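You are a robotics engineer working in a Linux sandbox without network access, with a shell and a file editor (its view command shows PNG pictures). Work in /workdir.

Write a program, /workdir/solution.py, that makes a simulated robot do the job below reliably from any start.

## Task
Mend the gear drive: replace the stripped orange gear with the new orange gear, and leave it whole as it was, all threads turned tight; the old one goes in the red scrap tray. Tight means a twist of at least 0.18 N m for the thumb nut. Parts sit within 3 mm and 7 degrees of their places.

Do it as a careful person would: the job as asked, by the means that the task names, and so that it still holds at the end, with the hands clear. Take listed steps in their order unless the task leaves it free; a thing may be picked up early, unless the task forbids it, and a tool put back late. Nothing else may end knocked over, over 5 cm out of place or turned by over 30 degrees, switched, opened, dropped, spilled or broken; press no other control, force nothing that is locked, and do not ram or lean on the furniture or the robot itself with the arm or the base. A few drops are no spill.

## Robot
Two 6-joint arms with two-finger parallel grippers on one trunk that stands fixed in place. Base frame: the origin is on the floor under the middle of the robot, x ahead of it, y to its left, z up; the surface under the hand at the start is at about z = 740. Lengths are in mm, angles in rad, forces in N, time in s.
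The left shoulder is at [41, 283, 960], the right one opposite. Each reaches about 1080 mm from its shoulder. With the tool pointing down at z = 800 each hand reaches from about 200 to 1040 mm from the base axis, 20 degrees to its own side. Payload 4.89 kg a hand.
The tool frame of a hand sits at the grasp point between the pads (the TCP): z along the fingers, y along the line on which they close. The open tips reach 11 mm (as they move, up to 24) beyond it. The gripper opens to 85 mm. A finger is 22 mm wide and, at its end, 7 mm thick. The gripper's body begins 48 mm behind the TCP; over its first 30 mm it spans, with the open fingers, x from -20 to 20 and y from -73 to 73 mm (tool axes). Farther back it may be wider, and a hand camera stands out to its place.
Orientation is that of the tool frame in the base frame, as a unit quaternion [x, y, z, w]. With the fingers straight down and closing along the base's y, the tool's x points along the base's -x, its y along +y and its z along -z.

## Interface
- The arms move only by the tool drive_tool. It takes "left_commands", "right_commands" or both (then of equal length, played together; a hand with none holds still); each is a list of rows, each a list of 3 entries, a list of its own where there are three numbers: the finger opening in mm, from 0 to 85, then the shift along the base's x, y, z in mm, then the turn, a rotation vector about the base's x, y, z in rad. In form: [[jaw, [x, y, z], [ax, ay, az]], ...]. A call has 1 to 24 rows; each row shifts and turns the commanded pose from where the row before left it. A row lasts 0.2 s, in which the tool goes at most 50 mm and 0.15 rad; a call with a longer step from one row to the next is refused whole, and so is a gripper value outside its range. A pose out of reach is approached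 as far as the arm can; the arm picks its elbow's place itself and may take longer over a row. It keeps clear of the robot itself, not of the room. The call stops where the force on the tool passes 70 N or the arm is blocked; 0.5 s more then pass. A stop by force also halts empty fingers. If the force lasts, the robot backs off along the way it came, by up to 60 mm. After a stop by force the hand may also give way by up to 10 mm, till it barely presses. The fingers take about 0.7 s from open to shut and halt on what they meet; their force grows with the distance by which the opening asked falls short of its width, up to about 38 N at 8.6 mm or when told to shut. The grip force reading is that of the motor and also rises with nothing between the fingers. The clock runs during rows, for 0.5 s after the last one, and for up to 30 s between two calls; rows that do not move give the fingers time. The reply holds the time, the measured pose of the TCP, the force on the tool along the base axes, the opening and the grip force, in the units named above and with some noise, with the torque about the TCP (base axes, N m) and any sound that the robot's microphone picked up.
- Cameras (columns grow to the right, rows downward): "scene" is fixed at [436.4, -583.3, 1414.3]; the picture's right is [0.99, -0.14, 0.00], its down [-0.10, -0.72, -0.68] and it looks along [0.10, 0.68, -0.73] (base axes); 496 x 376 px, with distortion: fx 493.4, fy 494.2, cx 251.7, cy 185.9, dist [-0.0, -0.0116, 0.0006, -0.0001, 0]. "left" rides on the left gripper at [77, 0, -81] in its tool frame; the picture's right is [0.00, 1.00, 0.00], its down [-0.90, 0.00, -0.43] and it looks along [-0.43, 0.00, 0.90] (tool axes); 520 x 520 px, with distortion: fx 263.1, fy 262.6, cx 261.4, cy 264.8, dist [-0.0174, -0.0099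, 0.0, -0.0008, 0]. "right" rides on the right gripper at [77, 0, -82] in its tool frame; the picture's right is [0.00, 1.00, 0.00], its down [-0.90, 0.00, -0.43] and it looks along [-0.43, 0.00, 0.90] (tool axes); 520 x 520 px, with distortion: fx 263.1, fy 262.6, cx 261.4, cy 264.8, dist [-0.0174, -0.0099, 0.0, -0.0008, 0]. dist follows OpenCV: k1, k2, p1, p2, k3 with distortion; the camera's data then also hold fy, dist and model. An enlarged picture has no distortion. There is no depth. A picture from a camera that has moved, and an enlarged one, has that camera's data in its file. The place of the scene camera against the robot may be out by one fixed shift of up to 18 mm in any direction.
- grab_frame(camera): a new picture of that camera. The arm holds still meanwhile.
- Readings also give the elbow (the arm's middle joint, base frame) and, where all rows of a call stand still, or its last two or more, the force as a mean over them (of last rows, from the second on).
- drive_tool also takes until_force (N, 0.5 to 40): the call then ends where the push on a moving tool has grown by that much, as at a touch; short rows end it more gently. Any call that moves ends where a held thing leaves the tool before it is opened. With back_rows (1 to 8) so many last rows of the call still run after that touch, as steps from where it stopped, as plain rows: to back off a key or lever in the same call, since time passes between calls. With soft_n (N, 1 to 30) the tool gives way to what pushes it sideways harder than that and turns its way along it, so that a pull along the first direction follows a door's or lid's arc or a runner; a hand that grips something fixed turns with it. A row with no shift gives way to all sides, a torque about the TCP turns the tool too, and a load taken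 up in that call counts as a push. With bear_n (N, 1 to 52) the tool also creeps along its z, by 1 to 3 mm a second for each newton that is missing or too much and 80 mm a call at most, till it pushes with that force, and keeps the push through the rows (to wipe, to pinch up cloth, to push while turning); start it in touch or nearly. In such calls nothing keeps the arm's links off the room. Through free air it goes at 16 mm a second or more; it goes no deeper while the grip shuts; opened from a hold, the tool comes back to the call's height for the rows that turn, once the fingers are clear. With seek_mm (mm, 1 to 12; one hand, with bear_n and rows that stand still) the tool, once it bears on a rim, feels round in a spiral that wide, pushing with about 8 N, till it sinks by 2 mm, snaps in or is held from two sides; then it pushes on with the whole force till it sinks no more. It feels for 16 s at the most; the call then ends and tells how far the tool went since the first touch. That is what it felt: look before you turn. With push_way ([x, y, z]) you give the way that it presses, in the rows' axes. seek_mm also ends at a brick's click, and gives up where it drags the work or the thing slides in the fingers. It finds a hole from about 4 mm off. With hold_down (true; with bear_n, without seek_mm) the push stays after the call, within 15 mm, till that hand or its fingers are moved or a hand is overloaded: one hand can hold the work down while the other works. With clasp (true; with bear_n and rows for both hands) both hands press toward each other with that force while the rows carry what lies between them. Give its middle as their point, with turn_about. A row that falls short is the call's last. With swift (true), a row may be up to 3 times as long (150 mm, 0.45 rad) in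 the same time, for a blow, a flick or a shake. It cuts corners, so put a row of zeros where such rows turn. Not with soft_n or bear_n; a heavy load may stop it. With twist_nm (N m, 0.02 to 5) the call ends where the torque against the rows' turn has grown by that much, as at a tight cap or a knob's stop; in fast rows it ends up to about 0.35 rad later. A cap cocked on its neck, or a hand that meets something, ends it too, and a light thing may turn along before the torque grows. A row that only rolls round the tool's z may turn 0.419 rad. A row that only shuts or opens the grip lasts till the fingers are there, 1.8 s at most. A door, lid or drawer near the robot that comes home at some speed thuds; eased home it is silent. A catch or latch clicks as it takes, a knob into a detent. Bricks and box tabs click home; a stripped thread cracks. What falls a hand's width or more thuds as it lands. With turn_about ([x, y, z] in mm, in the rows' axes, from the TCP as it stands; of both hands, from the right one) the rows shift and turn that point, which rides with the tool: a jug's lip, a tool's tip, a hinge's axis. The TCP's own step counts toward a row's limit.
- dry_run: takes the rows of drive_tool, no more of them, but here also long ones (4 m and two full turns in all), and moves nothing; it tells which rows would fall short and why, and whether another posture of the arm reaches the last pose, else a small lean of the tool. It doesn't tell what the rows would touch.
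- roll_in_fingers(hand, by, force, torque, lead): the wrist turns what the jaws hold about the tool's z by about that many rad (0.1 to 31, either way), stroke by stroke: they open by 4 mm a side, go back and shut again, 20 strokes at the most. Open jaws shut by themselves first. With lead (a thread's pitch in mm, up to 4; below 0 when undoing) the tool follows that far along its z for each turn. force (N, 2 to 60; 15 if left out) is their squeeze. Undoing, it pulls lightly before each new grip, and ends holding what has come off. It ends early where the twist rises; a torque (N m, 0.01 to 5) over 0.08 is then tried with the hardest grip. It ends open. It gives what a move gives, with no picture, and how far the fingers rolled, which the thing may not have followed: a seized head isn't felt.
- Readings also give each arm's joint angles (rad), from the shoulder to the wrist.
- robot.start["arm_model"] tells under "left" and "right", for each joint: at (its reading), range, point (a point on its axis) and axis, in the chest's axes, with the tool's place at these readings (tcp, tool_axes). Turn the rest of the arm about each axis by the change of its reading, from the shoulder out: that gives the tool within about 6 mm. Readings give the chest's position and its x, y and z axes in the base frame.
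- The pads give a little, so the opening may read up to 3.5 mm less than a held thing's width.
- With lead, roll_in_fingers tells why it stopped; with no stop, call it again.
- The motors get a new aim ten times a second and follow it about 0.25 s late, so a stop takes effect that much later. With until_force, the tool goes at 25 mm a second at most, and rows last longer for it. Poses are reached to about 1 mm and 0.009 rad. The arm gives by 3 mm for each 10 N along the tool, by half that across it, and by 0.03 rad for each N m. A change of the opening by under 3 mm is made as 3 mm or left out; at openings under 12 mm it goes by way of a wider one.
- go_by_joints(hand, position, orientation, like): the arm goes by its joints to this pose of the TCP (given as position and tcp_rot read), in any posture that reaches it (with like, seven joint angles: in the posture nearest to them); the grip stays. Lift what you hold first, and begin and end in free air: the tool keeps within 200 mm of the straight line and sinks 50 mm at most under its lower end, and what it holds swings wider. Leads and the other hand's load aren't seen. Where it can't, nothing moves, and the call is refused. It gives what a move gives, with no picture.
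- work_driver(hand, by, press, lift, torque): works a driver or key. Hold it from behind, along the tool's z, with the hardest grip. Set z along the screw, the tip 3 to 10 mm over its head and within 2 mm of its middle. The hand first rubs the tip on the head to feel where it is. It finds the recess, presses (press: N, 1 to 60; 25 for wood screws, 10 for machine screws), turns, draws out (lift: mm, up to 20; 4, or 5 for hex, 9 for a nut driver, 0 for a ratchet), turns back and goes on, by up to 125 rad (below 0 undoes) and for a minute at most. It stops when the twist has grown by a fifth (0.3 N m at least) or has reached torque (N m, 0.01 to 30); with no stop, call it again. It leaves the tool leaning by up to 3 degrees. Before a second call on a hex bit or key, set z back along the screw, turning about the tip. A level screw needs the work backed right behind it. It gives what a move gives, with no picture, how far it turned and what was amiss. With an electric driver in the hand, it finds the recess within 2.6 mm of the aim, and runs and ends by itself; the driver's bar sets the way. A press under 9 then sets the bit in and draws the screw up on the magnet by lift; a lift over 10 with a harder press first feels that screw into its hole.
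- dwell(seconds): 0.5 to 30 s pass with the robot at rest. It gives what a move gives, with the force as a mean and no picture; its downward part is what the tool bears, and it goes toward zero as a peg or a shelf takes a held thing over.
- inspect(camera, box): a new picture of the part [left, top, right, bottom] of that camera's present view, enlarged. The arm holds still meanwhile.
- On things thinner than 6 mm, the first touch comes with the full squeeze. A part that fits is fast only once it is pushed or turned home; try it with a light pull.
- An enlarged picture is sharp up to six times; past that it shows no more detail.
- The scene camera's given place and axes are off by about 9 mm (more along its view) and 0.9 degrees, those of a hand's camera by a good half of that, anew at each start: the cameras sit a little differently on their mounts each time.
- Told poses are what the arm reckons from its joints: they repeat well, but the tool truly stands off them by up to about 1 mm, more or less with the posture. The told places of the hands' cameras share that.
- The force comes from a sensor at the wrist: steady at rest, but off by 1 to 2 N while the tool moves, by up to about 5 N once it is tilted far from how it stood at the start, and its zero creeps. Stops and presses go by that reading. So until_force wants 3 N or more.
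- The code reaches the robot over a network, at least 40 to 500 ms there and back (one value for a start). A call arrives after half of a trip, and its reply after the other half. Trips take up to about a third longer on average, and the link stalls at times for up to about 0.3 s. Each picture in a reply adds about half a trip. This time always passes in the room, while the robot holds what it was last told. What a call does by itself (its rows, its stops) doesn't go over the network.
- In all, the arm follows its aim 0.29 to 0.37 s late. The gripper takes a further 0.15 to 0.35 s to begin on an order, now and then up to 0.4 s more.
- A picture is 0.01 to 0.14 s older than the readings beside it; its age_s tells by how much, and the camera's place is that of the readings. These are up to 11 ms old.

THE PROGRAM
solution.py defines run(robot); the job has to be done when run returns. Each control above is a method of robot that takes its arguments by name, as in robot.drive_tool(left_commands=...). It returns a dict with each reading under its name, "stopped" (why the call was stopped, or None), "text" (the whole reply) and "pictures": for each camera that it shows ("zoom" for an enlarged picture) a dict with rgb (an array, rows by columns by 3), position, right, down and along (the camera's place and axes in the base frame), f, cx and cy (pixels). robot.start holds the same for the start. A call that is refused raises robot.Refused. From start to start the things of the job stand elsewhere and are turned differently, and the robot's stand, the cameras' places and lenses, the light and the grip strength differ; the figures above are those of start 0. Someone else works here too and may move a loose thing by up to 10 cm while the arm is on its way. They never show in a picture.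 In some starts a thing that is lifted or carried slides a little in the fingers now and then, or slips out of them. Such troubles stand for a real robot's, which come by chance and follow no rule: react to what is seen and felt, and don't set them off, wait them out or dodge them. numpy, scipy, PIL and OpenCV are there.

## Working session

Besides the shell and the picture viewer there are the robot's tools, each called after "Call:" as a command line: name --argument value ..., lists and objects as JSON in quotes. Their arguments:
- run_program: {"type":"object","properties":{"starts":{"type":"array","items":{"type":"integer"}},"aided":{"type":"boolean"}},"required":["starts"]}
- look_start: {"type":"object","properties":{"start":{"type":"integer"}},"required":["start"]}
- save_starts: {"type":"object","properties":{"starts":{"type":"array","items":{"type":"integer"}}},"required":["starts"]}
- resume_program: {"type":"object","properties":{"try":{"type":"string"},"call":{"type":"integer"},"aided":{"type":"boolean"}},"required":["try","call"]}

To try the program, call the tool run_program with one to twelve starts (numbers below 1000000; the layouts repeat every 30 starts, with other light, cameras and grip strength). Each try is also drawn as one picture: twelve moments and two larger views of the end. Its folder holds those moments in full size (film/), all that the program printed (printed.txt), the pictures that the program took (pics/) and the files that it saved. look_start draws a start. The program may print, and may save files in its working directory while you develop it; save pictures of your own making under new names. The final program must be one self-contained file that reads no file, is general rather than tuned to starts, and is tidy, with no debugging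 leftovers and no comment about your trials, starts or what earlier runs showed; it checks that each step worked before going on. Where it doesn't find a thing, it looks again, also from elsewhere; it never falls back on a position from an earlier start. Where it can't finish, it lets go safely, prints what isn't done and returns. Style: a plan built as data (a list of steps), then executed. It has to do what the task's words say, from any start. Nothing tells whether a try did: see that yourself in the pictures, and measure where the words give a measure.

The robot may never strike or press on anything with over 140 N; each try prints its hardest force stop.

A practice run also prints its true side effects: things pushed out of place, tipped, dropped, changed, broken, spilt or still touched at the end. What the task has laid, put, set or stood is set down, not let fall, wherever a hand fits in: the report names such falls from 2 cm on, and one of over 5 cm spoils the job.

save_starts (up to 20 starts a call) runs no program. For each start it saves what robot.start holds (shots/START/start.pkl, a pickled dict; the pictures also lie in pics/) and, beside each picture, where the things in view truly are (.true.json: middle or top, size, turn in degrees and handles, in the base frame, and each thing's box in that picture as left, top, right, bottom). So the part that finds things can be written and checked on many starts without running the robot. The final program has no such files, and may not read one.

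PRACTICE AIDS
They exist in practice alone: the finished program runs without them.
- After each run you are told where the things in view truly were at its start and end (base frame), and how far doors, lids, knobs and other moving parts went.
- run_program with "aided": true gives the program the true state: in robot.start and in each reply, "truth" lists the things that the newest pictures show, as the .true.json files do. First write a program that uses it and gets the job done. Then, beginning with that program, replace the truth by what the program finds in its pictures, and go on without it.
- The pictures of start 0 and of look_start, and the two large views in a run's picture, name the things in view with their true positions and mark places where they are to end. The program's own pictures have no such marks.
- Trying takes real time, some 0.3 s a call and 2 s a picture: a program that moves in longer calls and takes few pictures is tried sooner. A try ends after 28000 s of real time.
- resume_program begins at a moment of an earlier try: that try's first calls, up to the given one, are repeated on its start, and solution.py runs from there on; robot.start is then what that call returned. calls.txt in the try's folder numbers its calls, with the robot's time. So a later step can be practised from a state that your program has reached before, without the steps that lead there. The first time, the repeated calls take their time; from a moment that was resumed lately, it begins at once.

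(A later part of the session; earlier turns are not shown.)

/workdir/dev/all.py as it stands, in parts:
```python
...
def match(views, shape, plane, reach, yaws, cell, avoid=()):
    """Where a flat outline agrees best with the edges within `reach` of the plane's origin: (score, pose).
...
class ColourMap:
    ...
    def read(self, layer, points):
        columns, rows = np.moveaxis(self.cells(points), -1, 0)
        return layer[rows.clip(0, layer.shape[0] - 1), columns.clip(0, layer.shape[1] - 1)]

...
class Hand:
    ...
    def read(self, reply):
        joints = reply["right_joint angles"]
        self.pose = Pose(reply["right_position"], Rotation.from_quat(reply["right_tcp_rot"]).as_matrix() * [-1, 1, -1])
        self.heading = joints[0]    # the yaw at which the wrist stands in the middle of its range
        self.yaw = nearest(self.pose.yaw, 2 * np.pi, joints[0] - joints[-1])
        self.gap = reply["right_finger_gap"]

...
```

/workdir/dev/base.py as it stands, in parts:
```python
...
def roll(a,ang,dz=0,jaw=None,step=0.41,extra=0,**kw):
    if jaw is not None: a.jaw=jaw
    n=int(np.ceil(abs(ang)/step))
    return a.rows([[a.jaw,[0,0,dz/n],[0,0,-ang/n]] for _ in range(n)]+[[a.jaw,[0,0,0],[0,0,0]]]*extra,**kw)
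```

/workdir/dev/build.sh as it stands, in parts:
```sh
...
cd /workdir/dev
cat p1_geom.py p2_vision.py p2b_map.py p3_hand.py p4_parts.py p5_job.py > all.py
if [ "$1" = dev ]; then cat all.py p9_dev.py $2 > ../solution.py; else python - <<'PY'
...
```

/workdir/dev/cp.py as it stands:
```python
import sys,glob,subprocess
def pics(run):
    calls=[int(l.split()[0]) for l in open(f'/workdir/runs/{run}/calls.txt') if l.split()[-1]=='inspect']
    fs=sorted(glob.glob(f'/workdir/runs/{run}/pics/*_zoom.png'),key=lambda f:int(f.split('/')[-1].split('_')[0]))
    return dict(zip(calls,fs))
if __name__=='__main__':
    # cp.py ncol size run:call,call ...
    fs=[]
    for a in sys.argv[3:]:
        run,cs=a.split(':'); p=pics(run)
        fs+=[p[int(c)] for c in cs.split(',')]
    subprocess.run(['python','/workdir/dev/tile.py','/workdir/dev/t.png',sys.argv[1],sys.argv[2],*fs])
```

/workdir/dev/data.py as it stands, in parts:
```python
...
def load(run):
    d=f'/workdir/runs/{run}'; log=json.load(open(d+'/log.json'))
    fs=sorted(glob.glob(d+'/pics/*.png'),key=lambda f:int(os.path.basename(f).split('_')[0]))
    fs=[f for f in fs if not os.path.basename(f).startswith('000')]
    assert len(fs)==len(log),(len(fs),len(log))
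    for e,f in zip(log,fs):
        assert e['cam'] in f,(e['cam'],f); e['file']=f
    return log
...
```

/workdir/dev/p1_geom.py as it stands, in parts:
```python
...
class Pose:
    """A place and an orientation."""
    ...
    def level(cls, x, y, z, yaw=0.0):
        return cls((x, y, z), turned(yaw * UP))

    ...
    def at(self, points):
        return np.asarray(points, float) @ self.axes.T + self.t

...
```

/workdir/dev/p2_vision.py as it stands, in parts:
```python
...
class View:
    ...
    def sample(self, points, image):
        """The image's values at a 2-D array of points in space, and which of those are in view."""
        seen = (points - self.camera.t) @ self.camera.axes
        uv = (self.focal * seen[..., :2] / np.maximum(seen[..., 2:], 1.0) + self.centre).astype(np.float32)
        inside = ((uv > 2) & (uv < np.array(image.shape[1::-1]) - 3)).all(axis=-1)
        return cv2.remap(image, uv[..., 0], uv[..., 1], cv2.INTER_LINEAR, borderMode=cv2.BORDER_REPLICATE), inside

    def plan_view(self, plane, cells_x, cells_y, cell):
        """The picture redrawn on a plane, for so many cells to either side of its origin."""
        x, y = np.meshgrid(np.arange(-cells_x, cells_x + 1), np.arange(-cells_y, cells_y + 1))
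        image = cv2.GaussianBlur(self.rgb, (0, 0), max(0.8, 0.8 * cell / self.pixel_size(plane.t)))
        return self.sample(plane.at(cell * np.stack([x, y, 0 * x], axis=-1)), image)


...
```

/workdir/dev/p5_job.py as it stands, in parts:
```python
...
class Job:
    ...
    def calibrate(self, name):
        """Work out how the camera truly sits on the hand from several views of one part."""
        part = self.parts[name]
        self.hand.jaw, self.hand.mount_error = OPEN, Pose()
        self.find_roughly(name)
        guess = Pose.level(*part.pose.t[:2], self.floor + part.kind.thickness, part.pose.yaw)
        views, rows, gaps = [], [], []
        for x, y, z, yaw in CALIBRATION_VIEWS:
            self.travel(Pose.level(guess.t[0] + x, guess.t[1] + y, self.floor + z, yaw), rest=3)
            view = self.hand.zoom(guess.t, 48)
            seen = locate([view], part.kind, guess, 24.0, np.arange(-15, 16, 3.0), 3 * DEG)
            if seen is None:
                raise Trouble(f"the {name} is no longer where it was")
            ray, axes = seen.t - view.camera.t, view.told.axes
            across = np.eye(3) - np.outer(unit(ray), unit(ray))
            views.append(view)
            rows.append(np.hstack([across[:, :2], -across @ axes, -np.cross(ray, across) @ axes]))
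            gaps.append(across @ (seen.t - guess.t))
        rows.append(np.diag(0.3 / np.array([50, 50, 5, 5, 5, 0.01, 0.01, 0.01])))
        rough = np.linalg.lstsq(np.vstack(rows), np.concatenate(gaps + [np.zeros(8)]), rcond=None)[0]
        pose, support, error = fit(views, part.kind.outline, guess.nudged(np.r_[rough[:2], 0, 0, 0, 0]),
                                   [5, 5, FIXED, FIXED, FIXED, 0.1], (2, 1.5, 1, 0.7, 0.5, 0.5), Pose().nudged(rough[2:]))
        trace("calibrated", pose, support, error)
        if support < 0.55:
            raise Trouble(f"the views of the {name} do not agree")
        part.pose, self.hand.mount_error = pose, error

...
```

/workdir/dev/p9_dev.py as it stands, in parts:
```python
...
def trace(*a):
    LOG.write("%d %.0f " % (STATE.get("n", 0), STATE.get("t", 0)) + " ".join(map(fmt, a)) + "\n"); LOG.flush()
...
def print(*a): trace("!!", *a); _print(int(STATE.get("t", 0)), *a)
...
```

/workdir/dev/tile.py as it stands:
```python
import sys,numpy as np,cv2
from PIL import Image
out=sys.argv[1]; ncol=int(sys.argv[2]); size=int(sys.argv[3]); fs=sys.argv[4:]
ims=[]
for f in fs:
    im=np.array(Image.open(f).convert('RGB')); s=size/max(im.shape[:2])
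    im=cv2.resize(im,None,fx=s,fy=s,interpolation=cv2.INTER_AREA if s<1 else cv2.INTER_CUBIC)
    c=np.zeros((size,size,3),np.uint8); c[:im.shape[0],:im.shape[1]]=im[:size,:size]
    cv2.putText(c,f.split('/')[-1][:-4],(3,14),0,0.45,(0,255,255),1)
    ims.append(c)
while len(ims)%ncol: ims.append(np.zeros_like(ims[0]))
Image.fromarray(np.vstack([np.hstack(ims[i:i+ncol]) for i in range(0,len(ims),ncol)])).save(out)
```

View /workdir/dev/t.png

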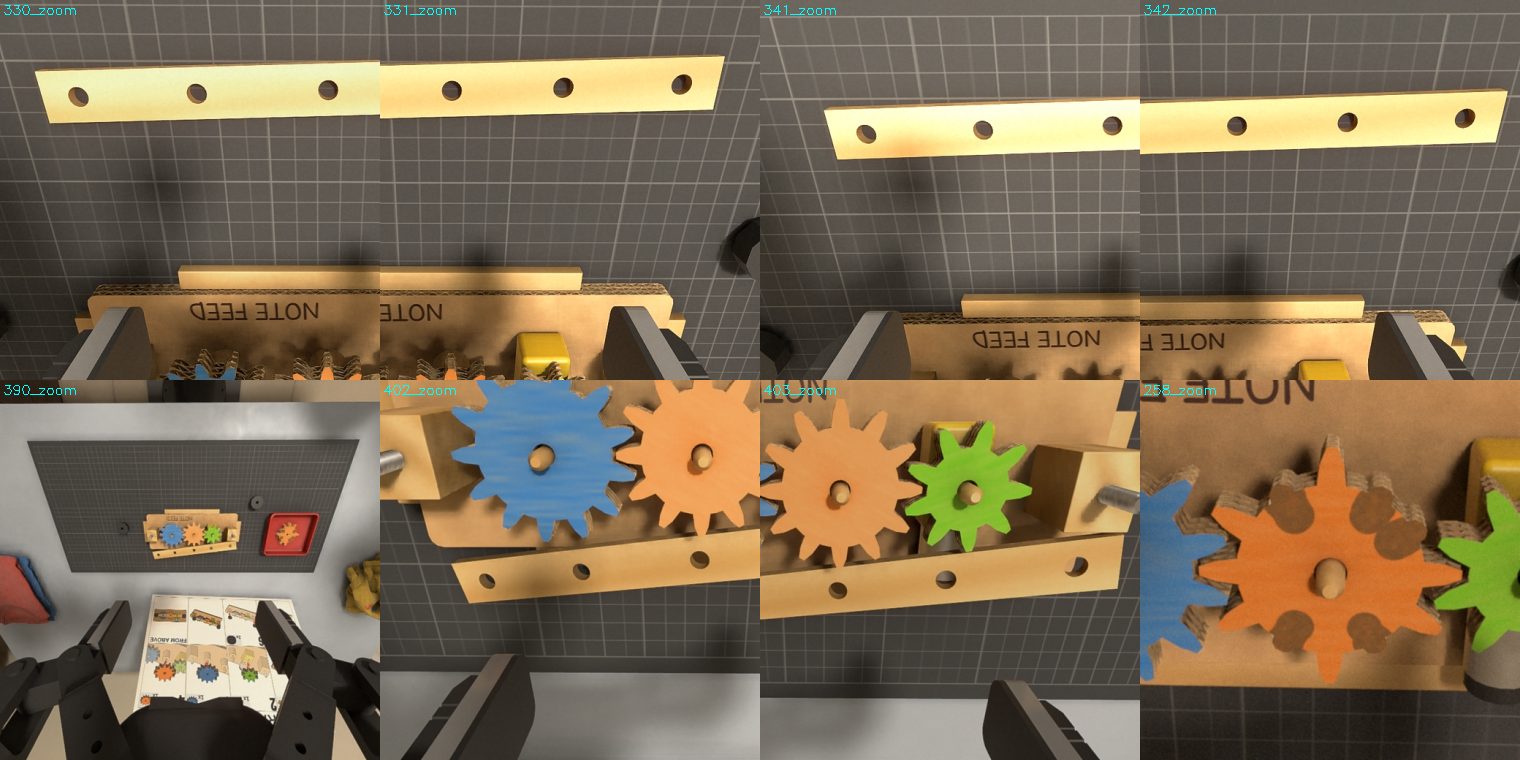

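```bash
cd /workdir/runs; python - <<'PY'
import glob,re,numpy as np
for f in sorted(glob.glob('01[67]_*/trace.txt')):
    out=[];last=None
    for l in open(f):
        m=re.match(r'(\d+) (\d+) grasp (.*?) \(',l)
        if m: last=None; first=True
        m=re.match(r'(\d+) (\d+) held (.*?) \((\S+) (\S+) (\S+) y(\S+) l(\S+),(\S+)\)',l)
        if m:
            v=np.array([float(x) for x in m.groups()[3:]])
            if last is None: out.append(f"{m[3][:3]}{m[3][-3:]} {v[0]:.0f},{v[2]:.1f}")
            elif np.abs(v-last)[[0,1,2]].max()>0.7 or np.abs(v-last)[4:].max()>1.5: out.append(f"**SLIDE {np.round(v-last,1)}")
            last=v
        if 'held thing left' in l and 'stop:' in l: out.append('**OUT')
    print(f[:11],' | '.join(out))
PY
grep -A3 '"drive base"' /workdir/shots/0/*scene*.true.json | head -5; python - <<'PY'
import json,glob
d=json.load(open(glob.glob('/workdir/shots/0/**/*scene*.true.json',recursive=True)[0]))
for t in (d if isinstance(d,list) else d.get('things',d)): print({k:v for k,v in t.items() if k not in('box',)})
PY
```

```text
016_start31 firnut -0,-12.1 | secnut -0,-12.3 | strrip 0,-17.8 | oldear 1,-11.5 | newear 0,-11.4 | strrip 1,-19.9 | secnut 0,-10.3
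016_start34 firnut -0,-12.1 | secnut -0,-11.8 | strrip 0,-17.7 | oldear 0,-9.9 | **SLIDE [ 0.   0.1  1.1  0.2 -1.4  0.1] | newear 0,-11.8 | strrip -0,-19.4 | secnut -0,-10.7
017_start30 firnut 0,-12.3 | secnut -0,-12.1 | strrip 0,-17.5 | oldear 1,-10.4 | newear 0,-12.5 | strrip -0,-19.3 | secnut -0,-11.3 | firnut 0,-10.7
017_start32 firnut -0,-12.7 | secnut -0,-12.0 | strrip -1,-17.5 | oldear -1,-11.4 | **SLIDE [-0.3  0.1 -4.5  0.  -0.6  0. ] | newear 0,-11.6 | strrip -0,-20.3 | secnut -0,-11.1 | firnut -0,-11.3
017_start33 firnut 0,-12.3 | secnut -0,-12.4 | strrip -0,-17.7 | oldear 0,-11.4 | newear 0,-10.9 | **OUT | newear -0,-11.7 | strrip -0,-20.0 | **OUT
017_start35 firnut -0,-12.7 | secnut -0,-11.4 | strrip -0,-18.0 | oldear 1,-10.5 | newear -0,-11.8 | strrip 1,-19.3 | secnut -0,-10.4 | firnut 1,-10.8
017_start36 firnut -0,-12.3 | secnut 0,-11.5 | strrip -0,-17.0
017_start37 firnut 0,-11.3 | secnut -0,-11.8 | **SLIDE [ 0.3  0.   2.3 -0.5  0.5 -0.3] | strrip -0,-17.6
017_start38 firnut 0,-12.5 | secnut 1,-11.6 | strrip 1,-16.8 | oldear 0,-11.3 | newear 0,-11.8 | **OUT
017_start39 firnut 0,-12.2 | secnut -1,-11.7 | strrip 1,-17.5
017_start42 firnut 0,-12.3 | secnut -0,-12.4 | strrip 0,-18.3 | oldear 0,-11.5 | newear -0,-13.6 | strrip -0,-20.4 | **SLIDE [ 0.1  0.1 -1.4  0.   0.  -0.1] | secnut 0,-11.0 | firnut -0,-11.2
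017_start50 firnut -0,-11.5 | secnut -0,-11.8 | strrip 0,-16.3 | oldear 2,-10.6 | newear -1,-10.9 | strrip 1,-19.5 | secnut -0,-10.0 | firnut -0,-10.4
{'name': 'small green gear', 'centre': [540.0, -13.0, 782.0], 'size': [42.0, 42.0, 9.0], 'yaw': -70.0, 'tilt': 0, 'foot_top_z': [778.0, 787.0]}
{'name': 'new orange gear', 'centre': [563.0, -246.0, 752.0], 'size': [55.0, 55.0, 9.0], 'yaw': -132.0, 'tilt': 0, 'foot_top_z': [748.0, 757.0]}
{'name': 'large blue gear', 'centre': [540.0, -107.0, 782.0], 'size': [58.0, 59.0, 9.0], 'yaw': -90.0, 'tilt': 0, 'foot_top_z': [778.0, 787.0]}
{'name': 'wooden strip', 'centre': [540.0, -60.0, 792.0], 'size': [212.0, 20.0, 5.0], 'yaw': -90.0, 'tilt': 0, 'foot_top_z': [790.0, 795.0]}
{'name': 'thumb nut', 'centre': [540.0, 32.0, 802.0], 'size': [28.0, 28.0, 15.0], 'yaw': -90.0, 'tilt': 0, 'foot_top_z': [795.0, 810.0]}
{'name': 'thumb nut', 'centre': [540.0, -152.0, 802.0], 'size': [28.0, 28.0, 15.0], 'yaw': -90.0, 'tilt': 0, 'foot_top_z': [795.0, 810.0]}
{'name': 'stripped orange gear', 'centre': [540.0, -56.0, 782.0], 'size': [55.0, 55.0, 9.0], 'yaw': -90.0, 'tilt': 0, 'foot_top_z': [778.0, 787.0]}
{'name': 'red scrap tray', 'top': [545.0, 175.0, 752.0], 'size': [100.0, 90.0], 'yaw': -90.0}
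{'name': 'red scrap tray', 'centre': [545.0, 175.0, 760.0], 'size': [110.0, 100.0, 24.0], 'yaw': -90.0, 'tilt': 0, 'foot_top_z': [748.0, 772.0]}
{'name': 'drive base', 'centre': [540.0, -60.0, 777.0], 'size': [216.0, 84.0, 59.0], 'yaw': -90.0, 'tilt': 0, 'foot_top_z': [748.0, 807.0]}
{'name': 'black work board', 'centre': [505.0, -60.0, 747.0], 'size': [680.0, 300.0, 14.0], 'yaw': -90.0, 'tilt': 0, 'foot_top_z': [740.0, 754.0]}
{'name': 'gear drive leaflet', 'centre': [828.0, 41.0, 873.0], 'size': [420.0, 193.0, 265.0], 'yaw': -84.0, 'tilt': 0, 'foot_top_z': [740.0, 1005.0]}
{'name': 'yellow painting t-shirt', 'centre': [705.0, 471.0, 775.0], 'corners': [[605.0, 499.0, 746.0], [642.0, 369.0, 748.0], [790.0, 433.0, 750.0], [773.0, 580.0, 744.0]], 'top_z': 867.0, 'own_corners': [[710.0, 552.0, 742.0], [728.0, 476.0, 741.0], [607.0, 455.0, 741.0], [778.0, 532.0, 743.0]], 'lies_open': 0.17, 'neck': [652.0, 379.0, 742.0]}grep: /workdir/shots/0/*scene*.true.json: No such file or directory
```

```bash
cd /workdir/dev; python -c "
from cp import *
p=pics('017_start30'); print([c for c in p if 100<c<300])
"; grep -E "step|survey" /workdir/runs/017_start30/trace.txt | cut -c1-60 | sed -n 8,24p
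```

```text
[109, 112, 118, 120, 128, 132, 136, 140, 144, 148, 152, 156, 160, 162, 166, 168, 170, 177, 180, 186, 188, 190, 191, 193, 194, 203, 204, 207, 208, 214, 215, 217, 225, 227, 229, 235, 237, 239, 247, 249, 250, 251, 254, 258, 262, 263, 264, 266, 267, 276, 277, 279, 280, 281, 284, 285, 288, 289, 293, 294, 295, 297]
39 58 survey drive (534.9 -59.2 748.0 y0.5 l0.0,0.0) tray [[
41 60 survey drive (534.9 -59.2 748.0 y0.5 l0.0,0.0) tray [[
49 66 step unscrew the first nut
94 158 step lay the first nut aside
96 160 survey drive (540.0 -59.6 747.8 y-0.0 l0.0,0.0) tray 
118 189 step unscrew the second nut
164 283 step lay the second nut aside
166 286 survey drive (540.0 -59.6 747.8 y-0.0 l0.0,0.0) tray
186 311 step lay the strip aside
188 314 survey drive (540.0 -59.6 747.8 y-0.0 l0.0,0.0) tray
215 350 step put the stripped gear in the scrap tray
237 385 step put the new gear on its peg
264 424 step put the strip back
295 467 step put the second nut on its stud
316 494 step screw the second nut down
357 578 step tighten the second nut
365 590 step put the first nut on its stud
```

```bash
cd /workdir/dev; python cp.py 3 506 017_start30:249,250,251 017_start30:168 017_start30:177,239; ls /workdir/runs/017_start30/film
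```

```text
00_0s.png
01_25s.png
02_66s.png
03_94s.png
04_121s.png
05_175s.png
06_219s.png
07_305s.png
08_380s.png
09_473s.png
10_651s.png
11_717s.png
```

View /workdir/dev/t.png

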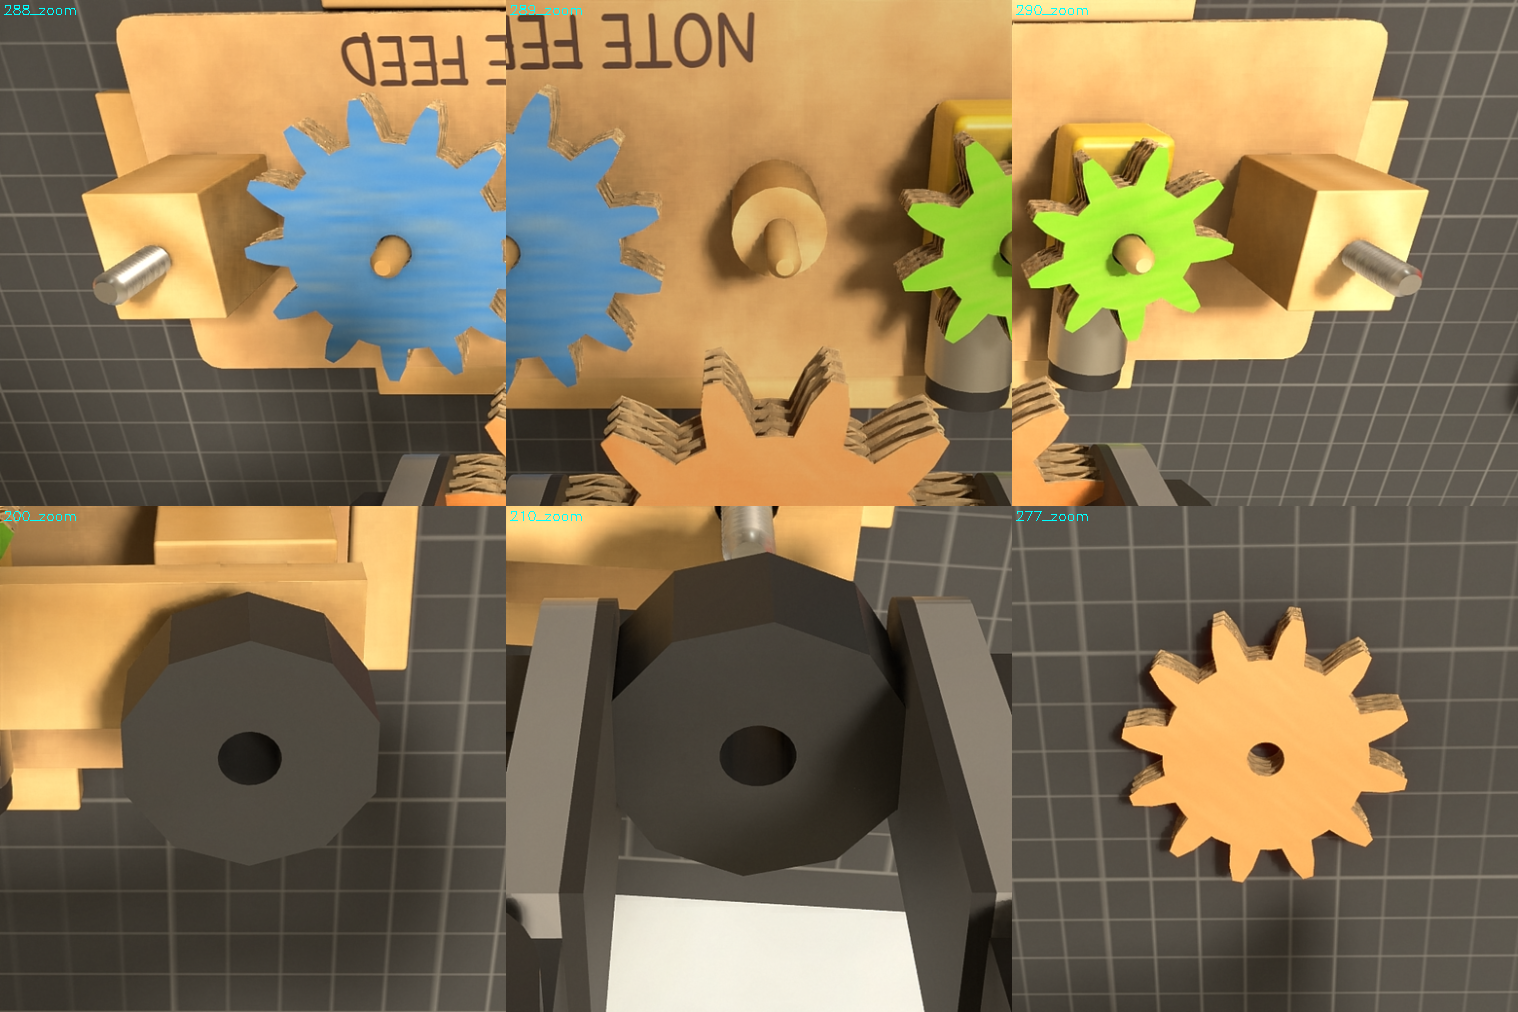

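```bash
cd /workdir/dev; cat > lab.py <<'PY'
import re,json,glob,numpy as np,cv2,time
from PIL import Image
from cp import pics
def load(*parts):
    g={'trace':lambda *a:None}
    exec(''.join(open(f'/workdir/dev/{p}').read() for p in parts),g)
    return g
def pose_of(g,txt):
    x,y,z,yaw,lx,ly=map(float,re.match(r'\((\S+) (\S+) (\S+) y(\S+) l(\S+),(\S+)\)',txt).groups())
    D=np.pi/180
    return g['Pose']((x,y,z),g['turned']([lx*D,ly*D,0])@g['turned']([0,0,yaw*D]))
def mount(g,run):
    l=[l for l in open(f'/workdir/runs/{run}/trace.txt') if ' calibrated ' in l][-1]
    m=re.search(r'MOUNT (.*)',l)
    if m:
        v=np.array(json.loads(m[1])); return g['Pose'](v[:3],g['turned'](v[3:]))
    return pose_of(g,l[l.rindex('('):].strip())
def view(g,run,call,m=None):
    f=pics(run)[call]; d=json.load(open(f[:-3]+'json')); d['rgb']=np.array(Image.open(f).convert('RGB'))
    return g['View'](d,m or mount(g,run))
def save(ims,ncol,out='/workdir/dev/t.png'):
    h=max(i.shape[0] for i in ims); w=max(i.shape[1] for i in ims)
    ims=[np.pad(np.clip(i,0,255).astype(np.uint8),((0,h-i.shape[0]),(0,w-i.shape[1]),(0,0))) for i in ims]
    while len(ims)%ncol: ims.append(np.zeros_like(ims[0]))
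    Image.fromarray(np.vstack([np.hstack(ims[i:i+ncol]) for i in range(0,len(ims),ncol)])).save(out)
PY
python - <<'PY'
from lab import *
g=load('p1_geom.py','p2_vision.py'); Pose=g['Pose']
run='017_start33'
p=pics(run); print([c for c in p if 340<c<380])
drive=Pose.level(489.8,-9.6,747.0,0.3*np.pi/180)
ims=[]
for r,c,d,z in (('017_start30',251,Pose.level(540,-59.7,747.8),9),('017_start30',251,Pose.level(540,-59.7,747.8),27),('017_start30',250,Pose.level(540,-59.7,747.8),9),('017_start30',250,Pose.level(540,-59.7,747.8),27),('017_start38',290,Pose.level(540,-210,748),6),('017_start33',355,drive,27)):
    v=view(g,r,c)
    im,ins=v.plan_view(d*Pose((0,50,z)),240,280,0.25); im=(im*ins[...,None]).clip(0,255).astype(np.uint8).transpose(1,0,2).copy()
    for k in range(-60,61,10):
        cv2.line(im,(0,240+4*k),(560,240+4*k),(0,255,255) if k%50==0 else (0,120,255),1); cv2.putText(im,str(k),(0,238+4*k),0,0.35,(255,255,255))
    for k in range(-20,121,10):
        cv2.line(im,(280+4*(k-50),0),(280+4*(k-50),480),(0,120,255),1); cv2.putText(im,str(k),(282+4*(k-50),478),0,0.35,(255,255,255))
    cv2.putText(im,f'z={z}',(400,20),0,0.6,(255,255,255),2)
    ims.append(im)
save(ims,3)
PY
cd ../runs; cat 01[67]_*/trace.txt | grep " locate " | awk '$5>0.42 || $4=="old"{print $4, int($6*20)/20}' | sort | uniq -c | awk '{printf "%s:%s=%s ", $2,$3,$1}'; echo; grep -h "tighten stopped\|tighten None" 017*/trace.txt | awk '{print $(NF-1),$NF}' | tr '\n' ';'; grep -h -B3 "tighten stopped" 017*/trace.txt | grep "stop:" | sed 's/.*\] \[\(.*\)\] \[.*/\1/' | awk '{print $3}' | tr '\n' ' '
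```

```text
[341, 343, 345, 346, 347, 348, 349, 350, 351, 352, 354, 355, 357, 358, 360, 361, 363, 365, 366, 367, 368, 369, 370, 371, 372, 374, 375, 377, 378]
new:0.85=4 new:0.9=28 new:0.95=103 new:1=8 nut:0.8=38 nut:0.85=108 nut:0.9=206 nut:0.95=376 nut:1=22 old:0.3=28 old:0.35=63 old:0.4=36 old:0.45=8 old:0.65=3 old:0.7=22 old:0.75=17 old:0.8=2 strip:0.25=1 strip:0.35=17 strip:0.4=10 strip:0.6=4 strip:0.65=4 strip:0.7=4 strip:0.75=12 strip:0.8=24 strip:0.85=27 strip:0.9=14 strip:0.95=18 
10.00 62.00;23.75 62.23;29.50 61.97;10.39 61.71;29.05 61.96;15.50 62.08;21.09 62.38;15.27 61.71;22.44 62.24;17.61 62.38;-0.09 0.01 -0.27 -0.33 -0.22 -0.23 -0.04 -0.11 
```

View /workdir/dev/t.png

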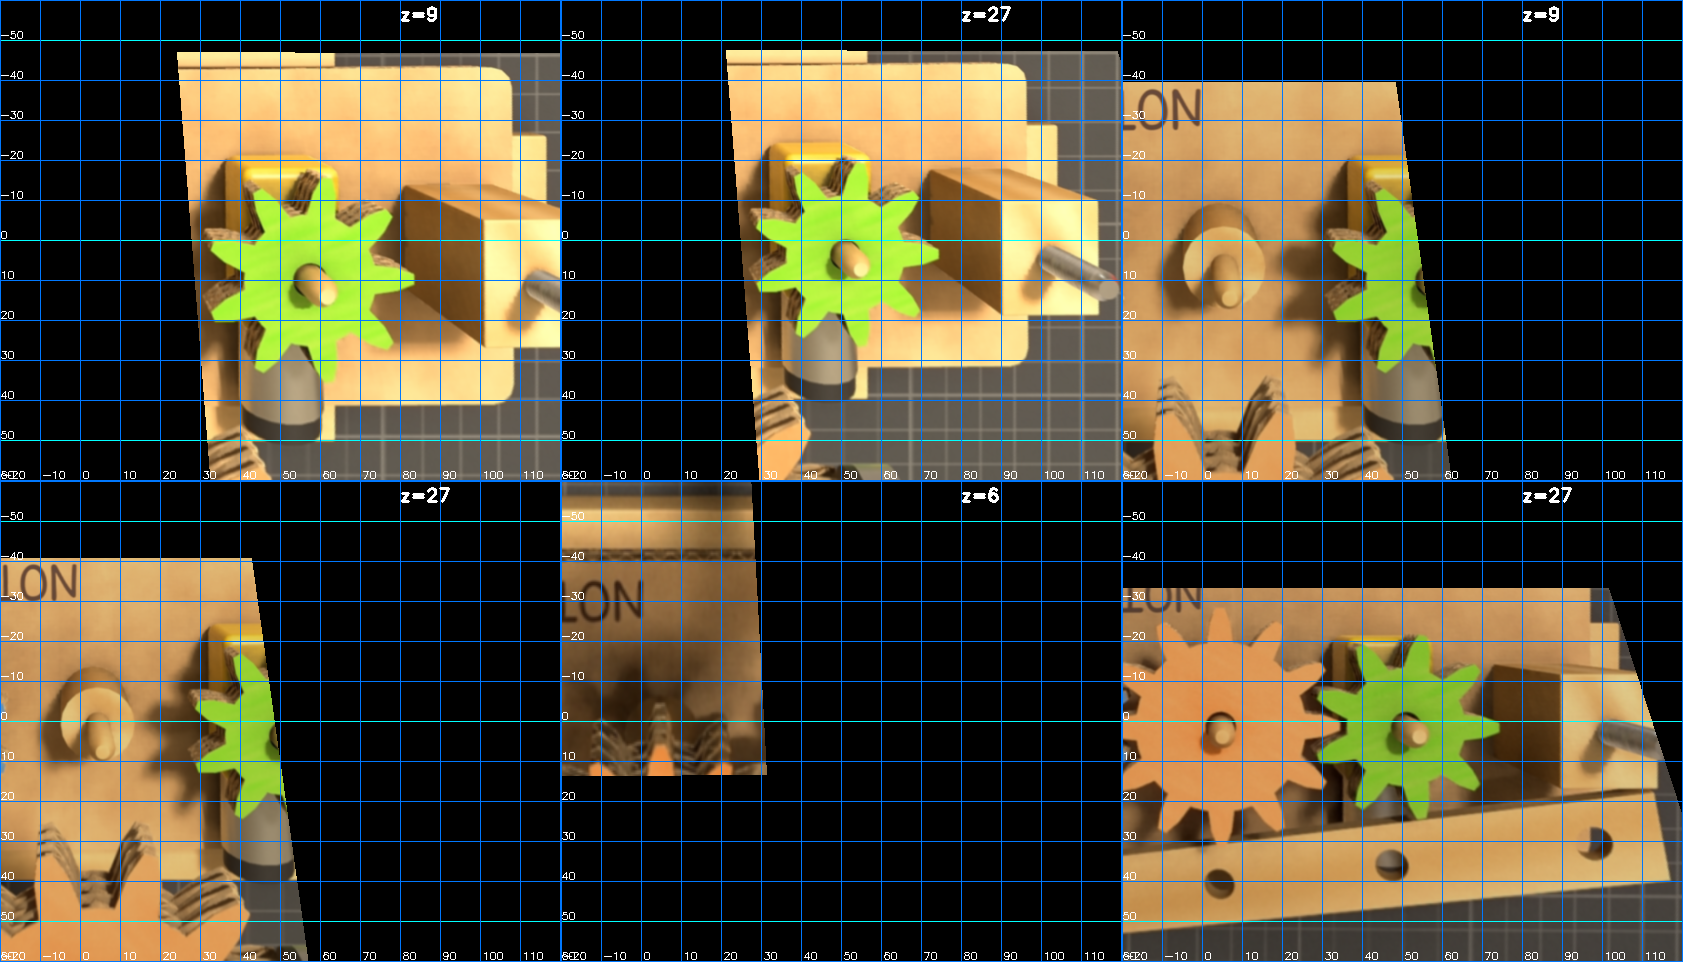

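```bash
cd /workdir/runs; for s in 30 32 35 42 50; do grep -B3 -A5 "step tighten" 017_start$s/trace.txt | grep -v "locate\|text:\|^--" | cut -c1-140 | sed 's/the torque grew by the amount asked; the command[a-z ]*/TQ /; s/tighten stopped in row.*measured one/T/' ; done | grep -v "step" | head -60; grep -h "tighten stopped" 017*/trace.txt | awk '{print $1,$7,$(NF-1),$NF}' | tr '\n' ';'
```

```text
356 578   stop: row 9 : the torque grew by the amount asked; the com [0.2, 1.2, 0.2] [-0.03, 0.08, -0.19] [538.9, 32.1, 821.2]
357 578 nut (539.3 31.8 810.1 y56.5 l0.2,0.0) 26.00
359 580 nut (539.2 31.7 810.2 y56.7 l0.2,0.1) 38.00
362 586   stop: row 5 : the torque grew by the amount asked; the com [-0.2, 0.4, -0.3] [-0.03, 0.06, -0.09] [539.8, 31.7, 821.8]
363 586 nut (539.9 31.6 810.1 y46.9 l0.2,0.0) 28.00
422 695   stop: row 9 : the torque grew by the amount asked; the com [1.6, -0.3, 0.0] [0.06, 0.08, -0.06] [540.5, -151.7, 821.7]
423 695 nut (540.5 -152.1 810.3 y70.8 l0.2,0.0) 26.00
425 696 nut (540.4 -152.2 810.3 y70.9 l0.2,0.1) 38.00
428 704   stop: row 12 : the torque grew by the amount asked; the co [0.4, -0.1, 0.6] [0.01, 0.03, 0.01] [539.8, -151.9, 821.8]
429 704 nut (540.1 -152.3 810.2 y82.4 l0.2,-0.0) 27.20
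367 593   stop: row 9 : the torque grew by the amount asked; the com [1.1, -0.5, 0.7] [-0.04, 0.14, -0.04] [539.3, 32.7, 822.0]
368 593 nut (539.3 32.6 809.5 y-3.8 l0.1,-0.2) 27.20
370 594 nut (539.3 32.7 809.4 y-2.3 l0.0,-0.2) 38.40
373 603   stop: row 15 : the torque grew by the amount asked; the co [-1.8, -0.3, 0.6] [-0.02, 0.05, -0.27] [539.3, 32.7, 822.0]
374 603 nut (539.1 32.5 809.5 y12.8 l0.2,-0.2) 25.80
435 715   stop: row 9 : the torque grew by the amount asked; the com [-0.3, -0.4, 0.9] [-0.03, 0.0, 0.0] [539.1, -151.7, 821.5]
436 715 nut (540.0 -151.6 809.5 y-27.9 l-0.2,-0.1) 25.80
438 716 nut (540.1 -151.6 809.6 y-27.9 l-0.1,-0.2) 38.10
441 721   stop: row 7 : the torque grew by the amount asked; the com [1.6, 0.5, 1.0] [0.02, -0.04, -0.33] [539.3, -151.6, 821.8]
442 721 nut (539.4 -151.2 809.5 y-29.8 l0.1,-0.3) 25.80
370 651   stop: row 9 : the torque grew by the amount asked; the com [-2.2, -1.0, 0.0] [-0.04, 0.0, -0.05] [489.8, -18.8, 821.7]
371 651 nut (491.3 -18.2 810.7 y-4.8 l-0.0,0.0) 27.10
373 653 nut (491.0 -18.0 810.7 y-4.9 l-0.1,-0.0) 37.90
376 662   stop: row 15 : the torque grew by the amount asked; the co [-1.3, -0.7, 0.7] [-0.01, -0.01, -0.22] [489.9, -18.8, 822.2]
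377 662 nut (490.7 -18.2 810.5 y-25.0 l-0.2,0.1) 25.90
439 781   stop: row 9 : the torque grew by the amount asked; the com [0.8, -0.1, 0.2] [0.03, -0.09, -0.12] [491.0, -202.0, 822.2]
440 781 nut (490.4 -202.2 810.8 y-84.3 l0.0,-0.1) 25.90
442 783 nut (490.1 -202.2 810.9 y-84.4 l0.0,0.1) 37.90
445 790   stop: row 9 : the torque grew by the amount asked; the com [1.3, 0.9, 0.6] [0.03, -0.07, -0.23] [490.4, -201.9, 822.3]
446 790 nut (490.2 -202.1 810.5 y-99.5 l-0.0,-0.0) 25.90
394 584 nut (439.2 -68.7 810.1 y-10.5 l0.0,-0.1) 27.70
396 586 nut (439.3 -68.7 810.1 y-10.5 l0.0,-0.2) 37.50
471 708 nut (440.1 -252.6 810.2 y23.3 l0.0,-0.1) 26.00
473 710 nut (440.1 -252.6 810.1 y23.4 l-0.0,-0.2) 38.10
374 604   stop: row 9 : the torque grew by the amount asked; the com [-1.3, 1.2, -0.2] [-0.17, -0.05, -0.07] [439.3, -118.0, 821.5]
375 604 nut (439.2 -118.2 810.6 y69.8 l0.0,-0.2) 26.10
377 606 nut (439.2 -118.1 810.7 y69.8 l0.0,-0.1) 38.00
380 614   stop: row 11 : the torque grew by the amount asked; the co [0.3, 0.3, 0.0] [-0.02, 0.07, -0.04] [440.1, -117.9, 822.4]
381 614 nut (439.9 -118.0 810.5 y83.0 l0.2,-0.2) 27.10
449 736   stop: row 9 : the torque grew by the amount asked; the com [1.5, 1.3, 0.6] [-0.12, 0.09, -0.1] [439.6, -302.0, 822.1]
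450 736 nut (439.4 -302.4 810.7 y100.6 l-0.0,-0.2) 26.10
452 737 nut (439.3 -302.4 810.7 y100.9 l0.0,-0.1) 38.00
455 745   stop: row 9 : the torque grew by the amount asked; the com [1.0, 1.4, -0.3] [-0.17, 0.04, -0.11] [439.4, -301.7, 822.2]
456 745 nut (439.4 -302.2 810.6 y119.5 l0.1,-0.1) 26.10
363 5 10.00 62.00;429 12 23.75 62.23;374 15 29.50 61.97;442 7 10.39 61.71;377 15 29.05 61.96;446 9 15.50 62.08;400 10 21.09 62.38;477 8 15.27 61.71;381 11 22.44 62.24;456 9 17.61 62.38;
```

```bash
cd /workdir/dev; cat > u1.py <<'PY'
from lab import *
g=load('p1_geom.py','p2_vision.py'); D=np.pi/180
res={'old':[],'new':[]}
for f in sorted(glob.glob('/workdir/runs/01[67]_*/trace.txt')):
    run=f.split('/')[3]; cal=False; m=mount(g,run); P=pics(run)
    for l in open(f):
        if ' calibrated ' in l: cal=True
        k=re.match(r'(\d+) \d+ locate (old|new) (\S+) (\S+) (.*)',l)
        if k and cal and float(k[4])>0.6:
            pose=pose_of(g,k[5]); c=int(k[1])
            v=view(g,run,c,m)
            a=np.arange(12)*30*D
            def ring(rs,da):
                pts=np.array([[[r*np.cos(t+d),r*np.sin(t+d),0] for r in rs for d in da] for t in a])
                val,ins=v.sample(pose.at(pts),v.smooth); return val.mean(1),ins.all()
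            (o,i1),(i,i2)=ring((16.5,17.5,18.5),(-.07,0,.07)),ring((8,9,10),(-.1,0,.1))
            if not(i1 and i2): continue
            r=np.sort(o[:,0]/i[:,0])
            res[k[2]].append((r[2],r[3],r[5],r[8],(r<0.85).sum(),run,c))
for k,v in res.items():
    A=np.array([x[:5] for x in v]); print(k,len(v)); print(np.round(np.percentile(A,[0,10,50,90,100],axis=0),2))
print(sorted(res['new'])[:4]); print(sorted(res['old'])[-4:])
PY
python u1.py | cut -c1-700
```

```text
old 44
[[0.44 0.47 0.62 0.86 5.  ]
 [0.5  0.56 0.64 0.97 5.  ]
 [0.6  0.61 0.91 1.   5.  ]
 [0.69 0.7  1.   1.03 6.7 ]
 [0.8  0.83 1.01 1.06 8.  ]]
new 38
[[0.54 0.61 0.79 0.99 0.  ]
 [0.6  0.65 0.9  1.   0.  ]
 [0.89 0.92 1.   1.   2.  ]
 [1.   1.   1.1  1.22 5.3 ]
 [1.11 1.15 1.21 1.66 6.  ]]
[(np.float32(0.5368738), np.float32(0.6061519), np.float32(0.97524756), np.float32(1.0034629), np.int64(4), '017_start33', 274), (np.float32(0.53983027), np.float32(0.65136296), np.float32(0.9921195), np.float32(0.99855137), np.int64(4), '017_start38', 258), (np.float32(0.5939267), np.float32(0.64580095), np.float32(0.8158386), np.float32(1.0022947), np.int64(6), '016_start34', 259), (np.float32(0.6011983), np.float32(0.654774), np.float32(0.94854), np.float32(0.99962556), np.int64(4), '017_start30', 254)]
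[(np.float32(0.71224844), np.float32(0.7330784), np.float32(0.98595715), np.float32(0.9989548), np.int64(5), '017_start38', 245), (np.float32(0.7159092), np.float32(0.72912467), np.float32(0.99919), np.float32(0.9997186), np.int64(5), '017_start38', 222), (np.float32(0.7179555), np.float32(0.7336052), np.float32(0.9998853), np.float32(1.0000205), np.int64(5), '016_start31', 217), (np.float32(0.801678), np.float32(0.8255253), np.float32(0.99934083), np.float32(1.0001374), np.int64(5), '016_start31', 239)]
```

```bash
cd /workdir/dev; python - <<'PY'
s=open('u1.py').read()
a=s.index("            a=np.arange(12)"); b=s.index("for k,v in res.items")
s=s[:a]+'''            ring=g['circle'](17.2,count=216)[None,:,0]
            val,ins=v.sample(pose.at(ring),v.smooth)
            if not ins.all(): continue
            s=np.log(val[0].sum(1))
            step=np.abs(np.roll(s,1)-np.roll(s,-1)-0.5*(np.roll(s,3)-np.roll(s,1)+np.roll(s,-1)-np.roll(s,-3)))
            r=np.sort(step)[::-1]
            res[k[2]].append((r[4],r[8],r[12],r[16],(step>0.06).sum(),run,c))
'''+s[b:].replace("print(sorted(res['new'])[:4]); print(sorted(res['old'])[-4:])","")
open('u1.py','w').write(s)
PY
python u1.py | cut -c1-700
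```

```text
old 44
[[ 0.31  0.26  0.22  0.18 50.  ]
 [ 0.36  0.3   0.25  0.2  53.3 ]
 [ 0.39  0.34  0.28  0.23 59.  ]
 [ 0.43  0.38  0.31  0.26 69.7 ]
 [ 0.48  0.43  0.34  0.28 90.  ]]
new 38
[[2.00e-02 1.00e-02 1.00e-02 1.00e-02 0.00e+00]
 [2.00e-02 2.00e-02 2.00e-02 2.00e-02 0.00e+00]
 [5.00e-02 4.00e-02 4.00e-02 3.00e-02 2.00e+00]
 [9.00e-02 7.00e-02 6.00e-02 5.00e-02 1.26e+01]
 [1.30e-01 1.10e-01 1.00e-01 9.00e-02 3.50e+01]]
```

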